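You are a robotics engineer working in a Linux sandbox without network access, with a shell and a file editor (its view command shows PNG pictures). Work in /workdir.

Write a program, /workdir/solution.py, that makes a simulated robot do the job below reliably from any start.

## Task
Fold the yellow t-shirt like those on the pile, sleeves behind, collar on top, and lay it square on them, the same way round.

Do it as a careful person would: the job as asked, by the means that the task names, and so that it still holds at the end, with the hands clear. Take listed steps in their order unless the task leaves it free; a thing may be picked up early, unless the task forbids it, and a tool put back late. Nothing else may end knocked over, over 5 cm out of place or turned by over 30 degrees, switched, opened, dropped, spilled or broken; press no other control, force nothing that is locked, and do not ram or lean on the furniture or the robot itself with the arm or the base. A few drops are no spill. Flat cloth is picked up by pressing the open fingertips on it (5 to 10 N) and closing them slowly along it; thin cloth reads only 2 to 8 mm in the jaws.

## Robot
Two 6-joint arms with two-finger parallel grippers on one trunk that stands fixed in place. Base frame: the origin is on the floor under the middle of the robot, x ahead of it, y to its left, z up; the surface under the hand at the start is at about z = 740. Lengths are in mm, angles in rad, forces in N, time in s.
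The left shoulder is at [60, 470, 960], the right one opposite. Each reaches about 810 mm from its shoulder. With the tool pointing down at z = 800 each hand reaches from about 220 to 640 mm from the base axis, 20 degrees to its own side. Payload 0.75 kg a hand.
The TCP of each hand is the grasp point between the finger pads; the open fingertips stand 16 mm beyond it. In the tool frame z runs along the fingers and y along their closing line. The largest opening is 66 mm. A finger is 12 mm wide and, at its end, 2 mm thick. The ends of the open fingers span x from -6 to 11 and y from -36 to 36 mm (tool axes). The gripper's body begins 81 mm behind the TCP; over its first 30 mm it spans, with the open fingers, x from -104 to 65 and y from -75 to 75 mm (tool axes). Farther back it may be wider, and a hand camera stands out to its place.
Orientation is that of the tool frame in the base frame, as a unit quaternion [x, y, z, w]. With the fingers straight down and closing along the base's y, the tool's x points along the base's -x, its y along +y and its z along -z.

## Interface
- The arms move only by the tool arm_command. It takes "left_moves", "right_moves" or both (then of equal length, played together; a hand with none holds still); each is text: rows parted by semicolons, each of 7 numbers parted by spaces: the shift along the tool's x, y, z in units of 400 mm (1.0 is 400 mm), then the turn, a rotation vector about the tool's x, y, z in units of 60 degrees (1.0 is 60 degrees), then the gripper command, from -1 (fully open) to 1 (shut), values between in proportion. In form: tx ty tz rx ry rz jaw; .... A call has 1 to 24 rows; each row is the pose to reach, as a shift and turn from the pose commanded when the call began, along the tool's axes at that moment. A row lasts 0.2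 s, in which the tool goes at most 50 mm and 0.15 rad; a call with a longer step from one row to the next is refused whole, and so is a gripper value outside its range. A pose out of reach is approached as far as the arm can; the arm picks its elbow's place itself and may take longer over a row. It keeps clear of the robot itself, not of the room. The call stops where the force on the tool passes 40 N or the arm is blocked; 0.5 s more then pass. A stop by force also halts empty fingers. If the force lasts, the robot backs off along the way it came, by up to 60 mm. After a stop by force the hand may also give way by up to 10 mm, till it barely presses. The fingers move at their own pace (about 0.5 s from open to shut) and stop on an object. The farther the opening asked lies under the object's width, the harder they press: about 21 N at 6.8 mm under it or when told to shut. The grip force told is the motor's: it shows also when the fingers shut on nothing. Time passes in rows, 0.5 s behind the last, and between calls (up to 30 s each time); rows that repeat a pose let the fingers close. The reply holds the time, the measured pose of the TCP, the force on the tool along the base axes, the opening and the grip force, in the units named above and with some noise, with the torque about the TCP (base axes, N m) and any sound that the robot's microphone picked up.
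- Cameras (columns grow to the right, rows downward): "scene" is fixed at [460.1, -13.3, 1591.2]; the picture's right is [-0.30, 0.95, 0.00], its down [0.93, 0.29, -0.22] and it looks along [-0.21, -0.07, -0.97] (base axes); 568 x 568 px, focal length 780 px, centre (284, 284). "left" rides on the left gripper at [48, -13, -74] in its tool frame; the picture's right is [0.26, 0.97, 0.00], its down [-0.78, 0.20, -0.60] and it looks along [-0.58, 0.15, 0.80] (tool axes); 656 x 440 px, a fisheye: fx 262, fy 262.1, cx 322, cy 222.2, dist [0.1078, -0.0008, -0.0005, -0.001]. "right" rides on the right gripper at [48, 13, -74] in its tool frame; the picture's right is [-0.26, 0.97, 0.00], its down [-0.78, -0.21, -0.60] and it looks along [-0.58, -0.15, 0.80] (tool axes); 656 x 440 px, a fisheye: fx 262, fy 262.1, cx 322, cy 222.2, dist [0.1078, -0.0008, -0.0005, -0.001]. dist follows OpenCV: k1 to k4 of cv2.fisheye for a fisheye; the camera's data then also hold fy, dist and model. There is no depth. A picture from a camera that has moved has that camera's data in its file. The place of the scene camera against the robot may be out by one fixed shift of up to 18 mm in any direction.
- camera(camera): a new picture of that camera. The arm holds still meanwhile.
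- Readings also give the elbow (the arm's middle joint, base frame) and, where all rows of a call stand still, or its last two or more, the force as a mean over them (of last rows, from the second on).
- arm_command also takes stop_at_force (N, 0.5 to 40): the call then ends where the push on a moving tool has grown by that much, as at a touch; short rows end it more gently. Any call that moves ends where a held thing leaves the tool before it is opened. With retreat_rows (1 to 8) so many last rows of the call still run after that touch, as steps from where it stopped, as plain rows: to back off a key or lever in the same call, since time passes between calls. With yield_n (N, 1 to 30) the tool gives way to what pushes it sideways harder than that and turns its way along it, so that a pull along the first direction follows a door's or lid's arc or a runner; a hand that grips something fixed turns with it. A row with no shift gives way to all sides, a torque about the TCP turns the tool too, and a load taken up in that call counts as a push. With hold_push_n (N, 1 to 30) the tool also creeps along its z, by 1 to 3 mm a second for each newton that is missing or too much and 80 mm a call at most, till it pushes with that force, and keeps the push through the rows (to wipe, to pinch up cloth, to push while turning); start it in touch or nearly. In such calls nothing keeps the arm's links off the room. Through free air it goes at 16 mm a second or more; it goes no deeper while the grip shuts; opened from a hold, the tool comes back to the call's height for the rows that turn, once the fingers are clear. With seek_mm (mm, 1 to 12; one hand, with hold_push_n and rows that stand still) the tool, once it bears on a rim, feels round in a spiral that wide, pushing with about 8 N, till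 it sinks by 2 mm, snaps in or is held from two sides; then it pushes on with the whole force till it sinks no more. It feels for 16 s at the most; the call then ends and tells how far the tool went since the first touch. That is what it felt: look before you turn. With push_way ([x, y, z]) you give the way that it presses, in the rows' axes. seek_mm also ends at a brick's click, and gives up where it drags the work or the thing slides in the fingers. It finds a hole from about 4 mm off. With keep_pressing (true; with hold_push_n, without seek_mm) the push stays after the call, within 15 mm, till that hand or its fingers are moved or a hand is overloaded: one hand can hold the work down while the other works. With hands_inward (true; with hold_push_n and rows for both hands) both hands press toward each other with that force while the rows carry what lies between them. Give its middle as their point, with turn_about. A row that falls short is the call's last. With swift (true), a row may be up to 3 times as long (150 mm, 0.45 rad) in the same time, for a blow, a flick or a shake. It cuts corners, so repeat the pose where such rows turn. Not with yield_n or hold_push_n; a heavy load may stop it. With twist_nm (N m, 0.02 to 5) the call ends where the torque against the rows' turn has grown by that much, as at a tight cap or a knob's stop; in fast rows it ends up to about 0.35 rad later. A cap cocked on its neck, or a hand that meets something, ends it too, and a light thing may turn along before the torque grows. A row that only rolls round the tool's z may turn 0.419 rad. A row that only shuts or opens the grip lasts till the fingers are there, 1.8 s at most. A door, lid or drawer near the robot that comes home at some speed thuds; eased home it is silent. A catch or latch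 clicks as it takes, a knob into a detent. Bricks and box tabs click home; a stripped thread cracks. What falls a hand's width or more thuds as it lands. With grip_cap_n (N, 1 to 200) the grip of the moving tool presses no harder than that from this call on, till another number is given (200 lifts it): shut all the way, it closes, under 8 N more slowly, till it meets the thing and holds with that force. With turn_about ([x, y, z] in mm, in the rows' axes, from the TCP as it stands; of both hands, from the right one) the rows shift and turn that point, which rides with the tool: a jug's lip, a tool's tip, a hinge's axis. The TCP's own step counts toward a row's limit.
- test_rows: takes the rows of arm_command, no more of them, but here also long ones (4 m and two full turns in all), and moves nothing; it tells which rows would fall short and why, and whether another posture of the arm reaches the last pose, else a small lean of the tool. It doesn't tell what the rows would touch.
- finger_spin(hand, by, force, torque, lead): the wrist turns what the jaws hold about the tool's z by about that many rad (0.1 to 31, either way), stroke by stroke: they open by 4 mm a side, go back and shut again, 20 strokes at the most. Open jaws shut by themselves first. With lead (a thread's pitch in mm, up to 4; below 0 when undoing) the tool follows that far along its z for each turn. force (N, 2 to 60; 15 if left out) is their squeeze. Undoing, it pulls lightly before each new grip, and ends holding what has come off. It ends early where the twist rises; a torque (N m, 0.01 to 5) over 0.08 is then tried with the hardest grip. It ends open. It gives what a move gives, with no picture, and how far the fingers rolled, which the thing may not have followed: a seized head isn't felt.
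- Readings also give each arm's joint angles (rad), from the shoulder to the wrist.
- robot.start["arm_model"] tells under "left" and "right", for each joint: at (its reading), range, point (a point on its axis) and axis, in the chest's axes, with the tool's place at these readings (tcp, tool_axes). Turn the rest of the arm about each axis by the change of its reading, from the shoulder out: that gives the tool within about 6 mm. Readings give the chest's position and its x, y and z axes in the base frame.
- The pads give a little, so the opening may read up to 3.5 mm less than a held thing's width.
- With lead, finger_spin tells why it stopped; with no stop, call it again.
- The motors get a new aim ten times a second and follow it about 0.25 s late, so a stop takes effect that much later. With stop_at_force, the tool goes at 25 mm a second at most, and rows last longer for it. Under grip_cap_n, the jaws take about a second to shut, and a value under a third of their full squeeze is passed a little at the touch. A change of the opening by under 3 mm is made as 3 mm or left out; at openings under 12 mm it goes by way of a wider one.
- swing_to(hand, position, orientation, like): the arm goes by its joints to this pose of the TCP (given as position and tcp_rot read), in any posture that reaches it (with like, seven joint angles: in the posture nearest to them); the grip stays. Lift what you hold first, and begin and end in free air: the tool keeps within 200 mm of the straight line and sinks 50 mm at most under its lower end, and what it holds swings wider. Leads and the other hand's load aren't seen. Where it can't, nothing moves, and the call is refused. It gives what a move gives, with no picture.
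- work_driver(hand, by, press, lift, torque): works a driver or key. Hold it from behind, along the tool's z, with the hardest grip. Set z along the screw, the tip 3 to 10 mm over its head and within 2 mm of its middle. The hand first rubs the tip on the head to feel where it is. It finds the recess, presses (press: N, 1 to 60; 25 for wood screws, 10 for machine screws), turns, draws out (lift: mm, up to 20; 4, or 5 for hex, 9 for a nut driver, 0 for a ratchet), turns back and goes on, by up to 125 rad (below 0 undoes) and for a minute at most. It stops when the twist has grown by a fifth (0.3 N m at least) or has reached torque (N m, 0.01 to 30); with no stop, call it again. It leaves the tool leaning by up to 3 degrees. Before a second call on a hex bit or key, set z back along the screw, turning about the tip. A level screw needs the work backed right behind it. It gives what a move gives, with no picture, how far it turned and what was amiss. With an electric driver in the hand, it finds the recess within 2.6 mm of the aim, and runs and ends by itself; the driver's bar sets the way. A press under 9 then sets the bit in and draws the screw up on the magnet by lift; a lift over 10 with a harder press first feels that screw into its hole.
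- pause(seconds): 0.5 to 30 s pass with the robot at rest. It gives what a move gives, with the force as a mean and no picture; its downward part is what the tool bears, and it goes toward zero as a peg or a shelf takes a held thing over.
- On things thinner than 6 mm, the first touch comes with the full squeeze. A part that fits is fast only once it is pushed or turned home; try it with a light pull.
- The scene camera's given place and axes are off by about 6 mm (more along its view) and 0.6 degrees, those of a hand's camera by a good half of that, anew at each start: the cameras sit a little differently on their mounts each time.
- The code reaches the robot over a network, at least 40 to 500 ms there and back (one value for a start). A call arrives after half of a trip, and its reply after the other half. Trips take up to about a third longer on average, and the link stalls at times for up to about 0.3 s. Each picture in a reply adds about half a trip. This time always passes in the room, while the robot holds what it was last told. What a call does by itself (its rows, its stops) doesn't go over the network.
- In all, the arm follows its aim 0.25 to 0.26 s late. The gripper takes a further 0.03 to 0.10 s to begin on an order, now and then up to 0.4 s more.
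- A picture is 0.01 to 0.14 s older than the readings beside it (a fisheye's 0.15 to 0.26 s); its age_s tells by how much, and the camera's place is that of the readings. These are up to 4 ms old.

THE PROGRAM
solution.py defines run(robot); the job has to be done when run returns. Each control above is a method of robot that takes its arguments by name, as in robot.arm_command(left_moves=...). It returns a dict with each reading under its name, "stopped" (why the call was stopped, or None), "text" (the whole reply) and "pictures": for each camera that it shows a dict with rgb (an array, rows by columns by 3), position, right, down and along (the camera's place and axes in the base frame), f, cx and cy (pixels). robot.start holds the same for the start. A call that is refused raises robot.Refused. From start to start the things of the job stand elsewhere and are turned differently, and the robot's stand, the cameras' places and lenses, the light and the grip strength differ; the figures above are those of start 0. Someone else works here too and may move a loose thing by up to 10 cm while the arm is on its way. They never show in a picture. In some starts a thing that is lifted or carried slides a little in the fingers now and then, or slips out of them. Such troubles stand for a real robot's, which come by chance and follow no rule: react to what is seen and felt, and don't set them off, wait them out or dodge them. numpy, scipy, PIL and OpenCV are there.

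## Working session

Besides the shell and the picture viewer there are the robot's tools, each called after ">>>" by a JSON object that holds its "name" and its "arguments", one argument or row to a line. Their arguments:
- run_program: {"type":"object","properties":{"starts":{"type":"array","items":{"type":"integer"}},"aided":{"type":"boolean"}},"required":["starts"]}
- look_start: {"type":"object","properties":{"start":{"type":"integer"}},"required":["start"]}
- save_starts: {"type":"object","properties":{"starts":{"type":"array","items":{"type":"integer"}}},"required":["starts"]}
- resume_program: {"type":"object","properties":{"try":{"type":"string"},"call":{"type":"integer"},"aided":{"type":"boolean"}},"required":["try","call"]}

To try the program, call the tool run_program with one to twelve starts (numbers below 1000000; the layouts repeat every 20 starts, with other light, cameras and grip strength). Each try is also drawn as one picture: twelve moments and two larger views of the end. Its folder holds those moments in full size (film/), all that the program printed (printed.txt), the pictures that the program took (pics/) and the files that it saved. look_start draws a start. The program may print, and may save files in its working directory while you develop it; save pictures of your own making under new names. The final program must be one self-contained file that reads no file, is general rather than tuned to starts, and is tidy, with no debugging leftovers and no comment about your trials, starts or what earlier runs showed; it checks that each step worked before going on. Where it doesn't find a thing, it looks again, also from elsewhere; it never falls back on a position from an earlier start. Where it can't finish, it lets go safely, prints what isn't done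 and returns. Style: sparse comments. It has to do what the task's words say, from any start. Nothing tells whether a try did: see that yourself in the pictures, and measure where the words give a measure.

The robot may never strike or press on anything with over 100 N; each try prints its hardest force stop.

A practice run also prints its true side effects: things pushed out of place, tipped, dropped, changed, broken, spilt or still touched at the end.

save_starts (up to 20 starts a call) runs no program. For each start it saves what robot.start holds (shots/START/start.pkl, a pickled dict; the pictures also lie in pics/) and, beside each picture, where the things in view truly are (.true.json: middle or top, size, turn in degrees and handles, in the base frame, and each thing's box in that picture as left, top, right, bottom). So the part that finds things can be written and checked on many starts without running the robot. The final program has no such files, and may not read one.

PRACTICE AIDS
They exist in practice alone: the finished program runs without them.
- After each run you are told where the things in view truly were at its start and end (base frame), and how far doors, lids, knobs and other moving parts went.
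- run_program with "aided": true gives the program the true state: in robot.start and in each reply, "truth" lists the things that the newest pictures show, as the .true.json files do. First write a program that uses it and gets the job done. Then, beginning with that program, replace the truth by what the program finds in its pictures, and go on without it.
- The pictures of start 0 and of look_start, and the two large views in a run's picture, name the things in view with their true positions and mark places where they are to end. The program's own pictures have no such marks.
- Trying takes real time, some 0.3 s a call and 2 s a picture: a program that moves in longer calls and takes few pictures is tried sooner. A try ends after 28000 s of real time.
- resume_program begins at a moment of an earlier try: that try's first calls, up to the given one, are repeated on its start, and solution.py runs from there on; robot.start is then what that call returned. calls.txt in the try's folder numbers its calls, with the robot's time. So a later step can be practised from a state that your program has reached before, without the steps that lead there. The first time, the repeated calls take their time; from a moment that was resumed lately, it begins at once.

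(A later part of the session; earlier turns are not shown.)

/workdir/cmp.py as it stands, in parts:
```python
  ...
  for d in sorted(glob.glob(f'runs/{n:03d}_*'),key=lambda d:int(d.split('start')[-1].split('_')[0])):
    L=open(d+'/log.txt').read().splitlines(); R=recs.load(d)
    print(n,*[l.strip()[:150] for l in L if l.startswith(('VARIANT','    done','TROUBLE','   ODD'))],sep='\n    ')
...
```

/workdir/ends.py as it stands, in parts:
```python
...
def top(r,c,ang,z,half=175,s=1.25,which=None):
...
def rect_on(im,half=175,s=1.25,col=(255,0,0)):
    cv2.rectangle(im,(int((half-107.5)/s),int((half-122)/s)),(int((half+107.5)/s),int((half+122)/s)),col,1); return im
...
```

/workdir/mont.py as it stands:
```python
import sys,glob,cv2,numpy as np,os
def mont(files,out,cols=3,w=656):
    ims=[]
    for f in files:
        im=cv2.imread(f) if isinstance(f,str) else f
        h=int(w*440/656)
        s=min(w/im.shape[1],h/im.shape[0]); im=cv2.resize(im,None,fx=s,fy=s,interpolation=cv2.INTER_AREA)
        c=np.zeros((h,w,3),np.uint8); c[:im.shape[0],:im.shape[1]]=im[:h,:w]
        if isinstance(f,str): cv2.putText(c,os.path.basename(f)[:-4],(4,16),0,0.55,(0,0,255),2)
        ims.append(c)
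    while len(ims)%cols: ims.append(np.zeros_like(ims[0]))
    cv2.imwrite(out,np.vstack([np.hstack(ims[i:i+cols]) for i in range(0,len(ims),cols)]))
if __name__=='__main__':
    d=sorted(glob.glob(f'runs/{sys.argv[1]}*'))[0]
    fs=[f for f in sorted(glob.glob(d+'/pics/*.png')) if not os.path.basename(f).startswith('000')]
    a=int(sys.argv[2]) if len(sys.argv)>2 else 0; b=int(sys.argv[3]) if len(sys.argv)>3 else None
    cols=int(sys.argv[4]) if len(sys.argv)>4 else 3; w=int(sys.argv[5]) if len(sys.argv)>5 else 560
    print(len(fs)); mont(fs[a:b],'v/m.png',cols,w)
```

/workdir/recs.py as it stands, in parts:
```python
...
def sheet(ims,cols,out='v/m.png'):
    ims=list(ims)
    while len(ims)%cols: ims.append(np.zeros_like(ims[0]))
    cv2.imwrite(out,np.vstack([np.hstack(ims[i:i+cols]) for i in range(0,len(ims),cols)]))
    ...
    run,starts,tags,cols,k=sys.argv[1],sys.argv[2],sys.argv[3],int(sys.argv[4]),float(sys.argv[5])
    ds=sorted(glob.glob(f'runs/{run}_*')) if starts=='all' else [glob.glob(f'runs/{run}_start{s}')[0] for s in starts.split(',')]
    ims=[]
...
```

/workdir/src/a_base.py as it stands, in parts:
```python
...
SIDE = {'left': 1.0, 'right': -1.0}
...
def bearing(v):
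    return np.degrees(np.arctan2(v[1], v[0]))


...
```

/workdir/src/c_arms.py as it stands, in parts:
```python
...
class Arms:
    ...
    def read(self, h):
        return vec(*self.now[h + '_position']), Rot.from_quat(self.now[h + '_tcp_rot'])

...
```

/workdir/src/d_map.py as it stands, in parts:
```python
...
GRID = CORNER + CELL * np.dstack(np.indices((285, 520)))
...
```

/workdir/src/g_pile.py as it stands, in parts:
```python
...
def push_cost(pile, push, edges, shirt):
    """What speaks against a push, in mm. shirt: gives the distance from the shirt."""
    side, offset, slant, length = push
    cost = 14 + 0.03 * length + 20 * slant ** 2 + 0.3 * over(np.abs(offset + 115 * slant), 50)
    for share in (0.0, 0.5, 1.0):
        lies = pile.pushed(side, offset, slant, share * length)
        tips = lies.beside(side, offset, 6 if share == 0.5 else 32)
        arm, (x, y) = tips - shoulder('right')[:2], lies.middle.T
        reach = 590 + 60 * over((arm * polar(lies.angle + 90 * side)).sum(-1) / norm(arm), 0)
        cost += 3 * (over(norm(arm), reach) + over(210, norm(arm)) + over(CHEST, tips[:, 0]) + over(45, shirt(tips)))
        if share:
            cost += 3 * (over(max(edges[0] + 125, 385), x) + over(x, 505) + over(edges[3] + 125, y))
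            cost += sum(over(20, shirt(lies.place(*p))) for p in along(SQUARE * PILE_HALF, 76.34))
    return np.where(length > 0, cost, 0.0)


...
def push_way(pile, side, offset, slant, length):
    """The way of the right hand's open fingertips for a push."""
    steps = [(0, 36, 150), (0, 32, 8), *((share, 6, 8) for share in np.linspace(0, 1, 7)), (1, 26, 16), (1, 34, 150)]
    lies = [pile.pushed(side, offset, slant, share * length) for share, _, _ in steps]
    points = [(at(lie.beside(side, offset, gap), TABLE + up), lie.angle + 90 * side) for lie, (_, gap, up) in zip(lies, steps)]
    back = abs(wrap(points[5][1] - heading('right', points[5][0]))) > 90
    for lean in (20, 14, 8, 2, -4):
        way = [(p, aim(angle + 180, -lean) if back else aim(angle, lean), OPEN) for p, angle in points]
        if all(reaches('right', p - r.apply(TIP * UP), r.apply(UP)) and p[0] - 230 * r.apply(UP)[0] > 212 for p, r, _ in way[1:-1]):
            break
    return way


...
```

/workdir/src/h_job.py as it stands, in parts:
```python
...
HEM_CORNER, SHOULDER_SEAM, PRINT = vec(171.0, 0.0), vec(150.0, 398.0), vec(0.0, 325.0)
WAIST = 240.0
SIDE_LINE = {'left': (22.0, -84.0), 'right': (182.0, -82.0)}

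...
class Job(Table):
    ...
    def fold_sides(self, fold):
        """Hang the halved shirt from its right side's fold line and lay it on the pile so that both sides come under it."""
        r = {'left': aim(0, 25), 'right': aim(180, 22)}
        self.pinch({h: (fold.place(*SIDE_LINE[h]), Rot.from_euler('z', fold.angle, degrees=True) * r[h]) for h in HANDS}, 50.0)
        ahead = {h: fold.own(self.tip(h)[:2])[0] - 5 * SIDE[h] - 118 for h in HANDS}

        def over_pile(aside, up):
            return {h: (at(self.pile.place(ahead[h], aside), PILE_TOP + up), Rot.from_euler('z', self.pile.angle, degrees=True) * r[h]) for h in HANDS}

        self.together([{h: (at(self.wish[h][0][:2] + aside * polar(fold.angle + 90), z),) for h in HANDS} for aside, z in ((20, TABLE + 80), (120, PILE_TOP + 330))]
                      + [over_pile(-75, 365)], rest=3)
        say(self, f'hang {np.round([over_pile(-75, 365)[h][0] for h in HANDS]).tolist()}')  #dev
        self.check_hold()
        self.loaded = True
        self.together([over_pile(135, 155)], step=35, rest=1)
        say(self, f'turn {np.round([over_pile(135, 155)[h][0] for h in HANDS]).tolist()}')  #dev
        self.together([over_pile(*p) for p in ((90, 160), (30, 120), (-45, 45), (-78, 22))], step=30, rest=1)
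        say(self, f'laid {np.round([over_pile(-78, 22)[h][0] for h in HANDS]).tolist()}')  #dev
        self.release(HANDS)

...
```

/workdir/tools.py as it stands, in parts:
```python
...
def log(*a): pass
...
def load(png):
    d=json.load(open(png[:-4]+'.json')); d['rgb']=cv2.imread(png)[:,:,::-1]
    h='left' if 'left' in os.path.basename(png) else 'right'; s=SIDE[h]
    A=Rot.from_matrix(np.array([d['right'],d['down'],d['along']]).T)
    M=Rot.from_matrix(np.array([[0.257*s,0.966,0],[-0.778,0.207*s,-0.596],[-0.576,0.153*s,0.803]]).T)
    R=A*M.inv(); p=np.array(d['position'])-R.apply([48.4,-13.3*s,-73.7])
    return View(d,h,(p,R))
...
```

```bash
cd /workdir && cut -c1-250 runs/045_start17/log.txt | grep -v "^sync" | tail -62; cat > fin.py <<'E'
import sys
from tools import *
import recs
from ends import top,rect_on
# fin.py RUN [starts]: half fold, packet on pile right after laying, and at the end (top views, pile frame)
run=sys.argv[1]; want=sys.argv[2].split(',') if len(sys.argv)>2 else None
ims=[]
for d in sorted(glob.glob(f'runs/{run}_*'),key=lambda d:int(d.split('start')[-1])):
    n=d.split('start')[-1]
    if want and n not in want: continue
    R=recs.load(d); tags=[r['tag'] for r in R]
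    laid=[float(l[1:].split()[0]) for l in open(d+'/log.txt') if '] laid [' in l]
    if not laid: continue
    i=min(i for i,r in enumerate(R) if r['clock']>laid[-1]); j=max([k for k in range(i) if tags[k]=='pile'] or [i]); h=max(k for k in range(i) if tags[k]=='half')
    pose=lambda q:(q.mean(0),bearing(q[0]-q[3]))
    m=R[h]['marks']; c=GRID[R[h]['mask']].mean(0)
    row=[top(R[h],c,-45,748,half=260,s=1.25*260/175),rect_on(top(R[i],*pose(R[j]['marks'][0]),797))]
    if len(sys.argv)<=3: row.append(rect_on(top(R[-1],*pose(R[-1]['marks'][0]),797)))
    cv2.putText(row[0],n,(3,15),0,0.5,(255,255,0),1); ims+=row
recs.sheet(ims,6 if len(ims)>3 else 3)
E
python fin.py 045; python - <<'E'
import cv2,glob,numpy as np
a=cv2.imread('/workdir/v/m.png'); s=cv2.imread(glob.glob('/workdir/runs/045_start17/pics/*scene.png')[0])
a=cv2.resize(a,None,fx=1.5,fy=1.5); s=cv2.resize(s,(a.shape[0],)*2); cv2.imwrite('/workdir/v/m.png',np.hstack([a,s]))
E
```

```text
[202.4 19s] look 0 flat area 143 | l [ 271  298 1233] d[ 1 -2 -2] F[ 4 -5 10] w0.0 | r [ 270 -128 1226] d[ 0  2 -9] F[ 2  2 -2] w0.0
     own [[561, 351, 744], [286, 334, 752], [373, -14, 741], [683, -7, 746]] neck [433, -110, 742] open 0.81 top 767.0
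   lie [ 90. 133. -86. 283.  95.] misfit 0.057 up True collar -86
[212.7 32s] down | l [565 104 742] d[ 3 -5 19] F[-12   9  16] w33.9 | r [309  87 744] d[ 5  8 21] F[ 2  3 13] w33.9
     own [[564, 350, 744], [285, 335, 752], [373, -11, 741], [684, -7, 745]] neck [431, -109, 742] open 0.81 top 767.0
[214.8 45s] pinched | l [569 103 742] d[ 7 -6 17] F[-1 -1 14] w2.3 | r [310  90 741] d[ 6 10 20] F[ -6 -13  11] w3.5
     own [[579, 333, 743], [287, 334, 751], [373, 3, 741], [681, -10, 746]] neck [426, -97, 742] open 0.78 top 766.0
[223.4 92s] halved | l [471 344 743] d[ 0  1 -7] F[ 9 -4 -1] w2.0 | r [293 162 758] d[5 3 8] F[1 1 3] w3.5
     own [[585, 211, 743], [437, -2, 742], [347, 36, 744], [578, 303, 741]] neck [506, 92, 746] open 0.48 top 775.0
[235.6 126s] look 1 half area 84 | l [ 271  297 1233] d[ 1 -3 -2] F[ 4 -4  9] w0.0 | r [ 269 -128 1225] d[ -1   3 -10] F[ 2  1 -2] w0.0
     own [[585, 210, 743], [437, -2, 742], [347, 34, 743], [578, 303, 741]] neck [506, 91, 746] open 0.49 top 772.0
    fold [373. 255.] -42 print 60 length 250 [[-165, 170], [-181, 169], [-204, 194], [-220, 201], [-175, 197], [-168, 177], [-153, 137]]
   plan [[1.0, -7.41, 0.14, 257.95], [2.0, 51.66, -0.09, 102.05]] 39
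   ODD stopped in row 6 (right hand): the force on the tool passed its limit at 40 N (the reading {'stopped in row 6 (right hand)': 'the force on the tool passed its limit at 40 N (the readings are from after the stop); the commanded pose is now the 
[244.6 134s] stop | l [ 270  297 1232] d[ 0 -3 -2] F[1 0 0] w0.0 | r [ 383 -581  744] d[18 75 -4] F[-2  4  1] w65.9
     own [[585, 210, 743], [437, -2, 742], [347, 34, 743], [578, 303, 741]] neck [506, 91, 746] open 0.49 top 772.0
      joints [0.925, -0.297, 0.0, 1.264, -0.298, 1.936, 0.791] [-0.562, 0.461, 0.0, 2.138, 0.574, 0.691, -2.159] [-0.01, -0.02, 0.0] [-0.18, -0.09, -0.08]
[251.8 145s] pile [ 411. -475.] -21 fit 1.00 expected [ 477. -274.] -32 | l [ 273  294 1230] d[ 3 -6 -5] F[ 6 -5 10] w0.0 | r [ 273 -300 1227] d[ 3  4 -7] F[ 1  0 -3] w0.0
     own [[585, 210, 743], [437, -2, 742], [347, 34, 743], [578, 303, 741]] neck [506, 91, 746] open 0.49 top 772.0
   plan [[1.0, -0.45, 0.08, 200.36], [2.0, 41.6, -0.06, 124.2]] 38
[268.2 166s] pile [ 486. -311.] -29 fit 0.98 expected [ 485. -289.] -31 | l [ 274  294 1230] d[ 4 -6 -5] F[ 4 -5  9] w0.0 | r [ 272 -316 1227] d[ 2  3 -8] F[ 1  0 -3] w0.0
     own [[585, 210, 743], [437, -2, 742], [347, 34, 743], [578, 303, 741]] neck [506, 91, 746] open 0.49 top 772.0
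   plan [[2.0, 46.81, -0.12, 143.05]] 19
[284.0 182s] pile [ 389. -223.] -48 fit 0.96 expected [ 393. -203.] -57 | l [ 273  294 1230] d[ 4 -6 -5] F[ 5 -6  9] w0.0 | r [ 274 -228 1225] d[  4   6 -10] F[ 1  0 -6] w0.0
     own [[585, 210, 743], [437, -2, 742], [347, 34, 743], [578, 303, 741]] neck [506, 91, 746] open 0.49 top 772.0
      true pile [ 388. -229.] -45 lower [3. 0.] -2
   plan [[1.0, 27.32, 0.09, 42.62]] 15
[297.9 197s] pile [ 418. -199.] -56 fit 0.94 expected [ 420. -194.] -57 | l [ 273  295 1230] d[ 3 -5 -5] F[ 4 -6  9] w0.0 | r [ 271 -221 1231] d[ 1  3 -4] F[-1 -5 -7] w0.0
     own [[585, 210, 743], [437, -2, 742], [347, 34, 743], [578, 303, 741]] neck [506, 91, 746] open 0.49 top 772.0
      true pile [ 416. -206.] -53 lower [ 4. -6.] -1
[303.8 204s] look 6 half area 84 | l [ 273  294 1231] d[ 3 -6 -4] F[ 4 -5  9] w0.0 | r [ 274 -124 1222] d[  4   6 -13] F[ 0  0 -2] w0.0
     own [[585, 210, 743], [437, -2, 742], [347, 34, 743], [578, 303, 741]] neck [506, 91, 746] open 0.49 top 772.0
    fold [371. 256.] -43 print 60 length 252 [[-161, 171], [-175, 170], [-200, 196], [-218, 204], [-181, 198], [-167, 174], [-151, 141]]
[312.0 211s] down | l [326 181 743] d[ 1 -4 12] F[-8  8 24] w49.9 | r [457  73 755] d[14  7 34] F[ 7  6 24] w49.1
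     own [[585, 210, 743], [444, 1, 742], [353, 30, 742], [578, 303, 741]] neck [507, 92, 746] open 0.48 top 773.0
[314.2 221s] pinched | l [330 177 743] d[ 5 -8  9] F[ 1 -2 17] w5.9 | r [455  70 746] d[12  4 22] F[-6 -4 15] w6.6
     own [[580, 215, 743], [451, 9, 745], [358, 34, 741], [566, 308, 741]] neck [508, 90, 746] open 0.45 top 773.0
[321.8 267s] hang [[301.0, -160.0, 1146.0], [399.0, -304.0, 1146.0]] | l [ 299 -160 1131] d[ -1  -1 -14] F[-4 16 -8] w5.5 | r [ 405 -302 1136] d[  6   2 -10] F[10  4  6] w5.5
     own [[422, -314, 872], [412, -331, 1049], [305, -227, 983], [410, -212, 819]] neck [417, -314, 1079] open 0.13 top 1153.0
[324.6 287s] turn [[474.0, -42.0, 936.0], [572.0, -186.0, 936.0]] | l [471 -43 931] d[-3 -2 -5] F[ 1 -2  3] w5.5 | r [ 575 -191  932] d[ 3 -5 -4] F[5 2 3] w5.5
     own [[473, -289, 783], [586, -218, 845], [462, -130, 790], [387, -228, 782]] neck [595, -202, 878] open 0.22 top 953.0
[327.7 310s] laid [[298.0, -162.0, 803.0], [396.0, -306.0, 803.0]] | l [ 299 -156  794] d[ 0  5 -9] F[-6 20  2] w5.5 | r [ 396 -308  795] d[ 0 -2 -8] F[10  4 -2] w5.9
     own [[474, -290, 783], [465, -286, 796], [453, -139, 793], [389, -229, 782]] neck [445, -300, 800] open 0.26 top 820.0
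[337.1 334s] pile [ 408. -202.] -57 fit 0.74 expected [ 418. -199.] -56 | l [ 274  294 1230] d[ 4 -6 -5] F[ 5 -5  9] w0.0 | r [ 273 -226 1227] d[ 3  4 -8] F[ 0 -3 -7] w0.0
     own [[474, -290, 783], [467, -284, 796], [454, -139, 792], [389, -229, 782]] neck [448, -297, 802] open 0.27 top 820.0
      true pile [ 416. -206.] -53 lower [ 4. -6.] -1
      on pile: corners [[-128, -77], [134, -78], [129, 80], [-116, 81]] own [[102, -4], [93, -6], [-31, 71], [2, -35]] neck [ 92. -29.] top 820.0
   plan [[0.0, 20.7, -0.14, 200.48], [3.0, -52.76, 0.09, 164.72]] 41
[356.1 382s] pile [ 493. -383.] -57 fit 0.95 expected [ 488. -388.] -61 | l [ 274  294 1230] d[ 4 -6 -4] F[ 5 -6 10] w0.0 | r [ 273 -418 1229] d[ 3  0 -6] F[ 1 -1 -4] w0.0
     own [[557, -469, 783], [550, -463, 796], [538, -318, 791], [472, -408, 782]] neck [531, -476, 802] open 0.27 top 822.0
   plan [[3.0, -42.35, 0.06, 170.34]] 19
[372.2 427s] pile [ 381. -519.] -31 fit 0.89 expected [ 397. -521.] -20 | l [ 273  295 1230] d[ 3 -5 -5] F[ 4 -5 10] w0.0 | r [ 273 -554 1230] d[ 3 -3 -5] F[ 2  0 -4] w0.0
     own [[473, -566, 783], [464, -563, 796], [384, -441, 792], [370, -551, 782]] neck [454, -584, 802] open 0.26 top 823.0
      true pile [ 381. -519.] -24 lower [5. 6.] -2
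      on pile: corners [[-129, -74], [134, -80], [133, 77], [-112, 82]] own [[103, -6], [94, -6], [-29, 72], [3, -34]] neck [ 93. -30.] top 823.0
```

View /workdir/v/m.png

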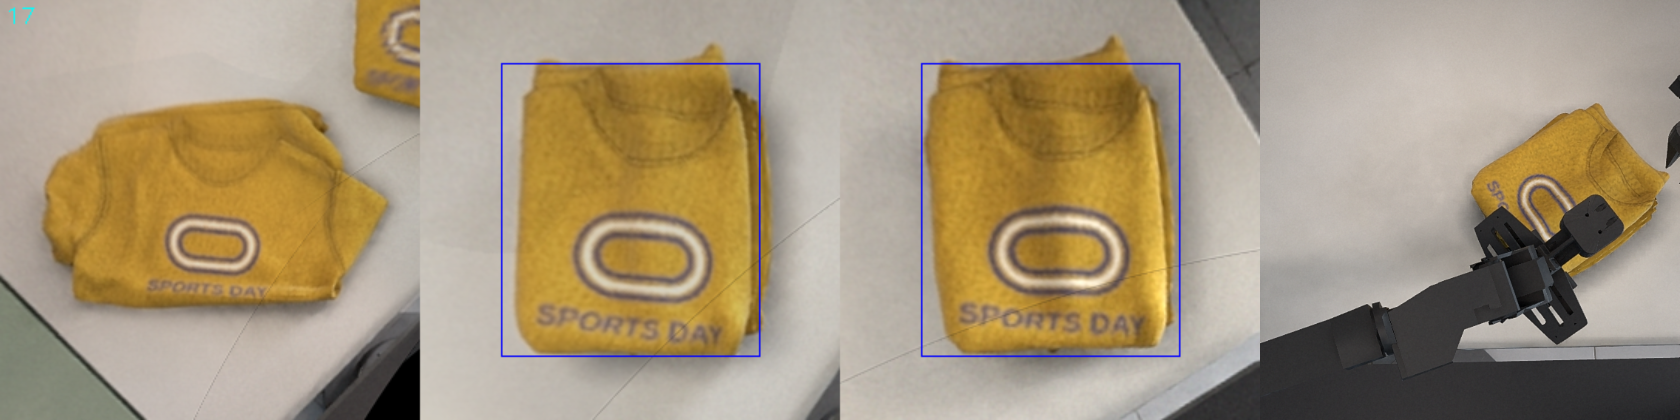

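```bash
cd /workdir
python - <<'E'
s=open('src/h_job.py').read()
s=s.replace("WAIST = 240.0","WAIST = 236.0").replace("{'left': (22.0, -84.0), 'right': (182.0, -82.0)}","{'left': (22.0, -94.0), 'right': (182.0, -99.0)}")
s=s.replace("- 5 * SIDE[h] - 118","- 5 * SIDE[h] - 122").replace("over_pile(-75, 365)","over_pile(-69, 365)").replace("over_pile(135, 155)","over_pile(141, 155)")
s=s.replace("((90, 160), (30, 120), (-45, 45), (-78, 22))","((92, 163), (28, 125), (-50, 48), (-86, 24))").replace("over_pile(-78, 22)","over_pile(-86, 24)")
open('src/h_job.py','w').write(s)
s=open('src/g_pile.py').read()
s=s.replace("(0, 32, 8), *((share, 6, 8)","(0, 32, 8), *((share, 6, 12)").replace("for lean in (20, 14, 8, 2, -4)","for lean in (14, 8, 2, -4)").replace("590 + 60 * over","590 + 45 * over")
open('src/g_pile.py','w').write(s)
E
for n in 0 1; do echo "== $n"; grep -E "look|TROUBLE|lie|ODD|laid|span" runs/026_start$n/log.txt | sed -E 's/\| l .*//' | cut -c1-120 | tr '\n' ';' | cut -c1-2500; echo; done; python recs.py 026 0,1 all 7 0.72
```

```text
== 0
[33.3 66s] look 0 open area 25 ;   lie [270.  -1. 137. 575.  65.] misfit 2.429 up False collar -43;[55.9 220s] look 1 trail area 76 ;[78.6 379s] look 2 trail area 79 ;TROUBLE a place on the cloth is out of reach;[87.8 428s] look 3 open area 31 ;   lie [270.  -0. -48. 377.  69.] misfit 1.793 up False collar 133;[109.2 600s] look 4 trail area 69 ;[131.6 768s] look 5 trail area 85 ;   span 487 lag 4 2.2 2.5;   span 517 lag 4 2.2 2.5;   span 547 lag 3 2.2 2.5;   span 577 lag 4 2.2 2.5;[147.7 876s] laid 571 room [345.0, 380.0] ;[155.4 913s] look 6 open area 97 ;   lie [ 46.   7.  95. 641. 147.] misfit 0.106 up True collar 100;[175.6 1049s] look 7 trail area 86 ;   span 406 lag 6 2.2 2.2;   span 436 lag 6 2.2 2.2;   span 466 lag 6 2.2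 2.5;   span 496 lag 8 2.2 2.5;   span 526 lag 13 2.2 2.5;[193.2 1171s] laid 506 room [345.0, 380.0] ;[200.1 1198s] look 8 open area 68 ;   lie [159.  14. 104. 677.  89.] misfit 0.406 up False collar 83;[221.2 1331s] look 9 trail area 76 ;[244.0 1476s] look 10 trail area 89 ;   span 437 lag 11 2.5 3.4;   span 467 lag 11 2.5 3.4;   span 497 lag 9 2.8 3.4;   span 527 lag 11 2.8 3.4;   span 557 lag 15 2.8 3.7;[261.9 1566s] laid 534 room [345.0, 380.0] ;[269.2 1589s] look 11 open area 62 ;   lie [ 90.   1. -82. 463. 103.] misfit 0.509 up False collar -82;[290.7 1681s] look 12 trail area 87 ;[313.7 1778s] look 13 trail area 69 ;   span 400 lag 4 5.3 2.8;   span 430 lag 5 5.6 2.8;   span 460 lag 6 5.9 2.8;   span 490 lag 13 4.3 2.8;   span 520 lag 16 4.7 2.8;[331.1 1851s] laid 496 room [345.0, 380.0] ;[338.9 1874s] look 14 open area 75 ;   lie [ 23. -12. 104. 659. 111.] misfit 0.311 up False collar 88;TROUBLE late;

== 1
[44.6 78s] look 0 open area 27 ;   lie [ 90.   1. 141. 505.  95.] misfit 2.206 up False collar 141;[69.9 262s] look 1 trail area 74 ;[95.0 435s] look 2 trail area 81 ;   span 427 lag 6 2.2 2.7;   span 457 lag 5 2.2 2.7;   span 487 lag 5 2.2 2.7;   span 517 lag 7 2.2 2.7;   span 547 lag 13 2.2 2.7;   span 577 lag 20 2.2 2.9;[115.8 587s] laid 547 room [345.0, 380.0] ;[124.0 614s] look 3 open area 87 ;   lie [253.  -1.  96. 647. 102.] misfit 0.174 up False collar -85;[147.0 786s] look 4 trail area 62 ;[172.3 971s] look 5 trail area 79 ;   span 409 lag 8 4.4 2.3;   span 439 lag 7 4.4 2.3;   span 469 lag 9 4.5 2.3;   span 499 lag 10 4.5 2.3;   span 529 lag 14 4.9 2.5;[191.9 1125s] laid 507 room [345.0, 380.0] ;[200.2 1157s] look 6 open area 86 ;   lie [ 82.  14. 107. 658. 127.] misfit 0.138 up False collar 115;[223.0 1317s] look 7 trail area 64 ;[249.0 1481s] look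 8 trail area 80 ;TROUBLE a place on the cloth is out of reach;[260.4 1528s] look 9 open area 41 ;   lie [270.  -1. -45. 380.  67.] misfit 1.084 up False collar 135;[282.5 1627s] look 10 trail area 84 ;[308.4 1730s] look 11 trail area 95 ;   span 534 lag 5 1.6 3.1;   span 564 lag 5 1.6 3.1;[324.5 1797s] laid 556 room [345.0, 380.0] ;[332.2 1818s] look 12 open area 111 ;   lie [321.  59.  98. 607. 130.] misfit 0.059 up False collar -125;TROUBLE late;

28
```

View /workdir/v/m.png

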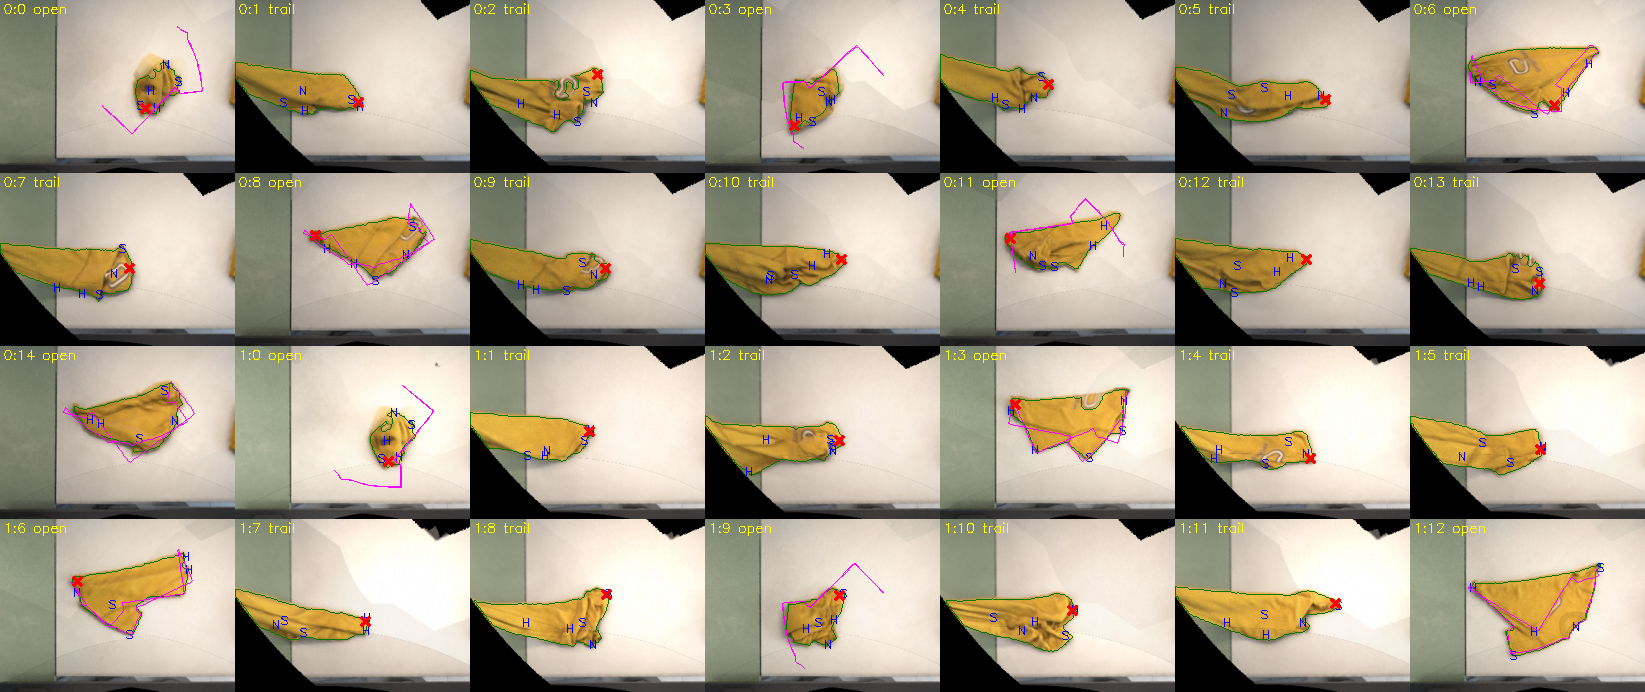

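```bash
cd /workdir && wc -l src/*.py
```

```text
  117 src/a_base.py
  144 src/b_cam.py
  128 src/c_arms.py
   61 src/d_map.py
  116 src/e_shape.py
  159 src/f_hands.py
  151 src/g_pile.py
  211 src/h_job.py
 1087 total
```

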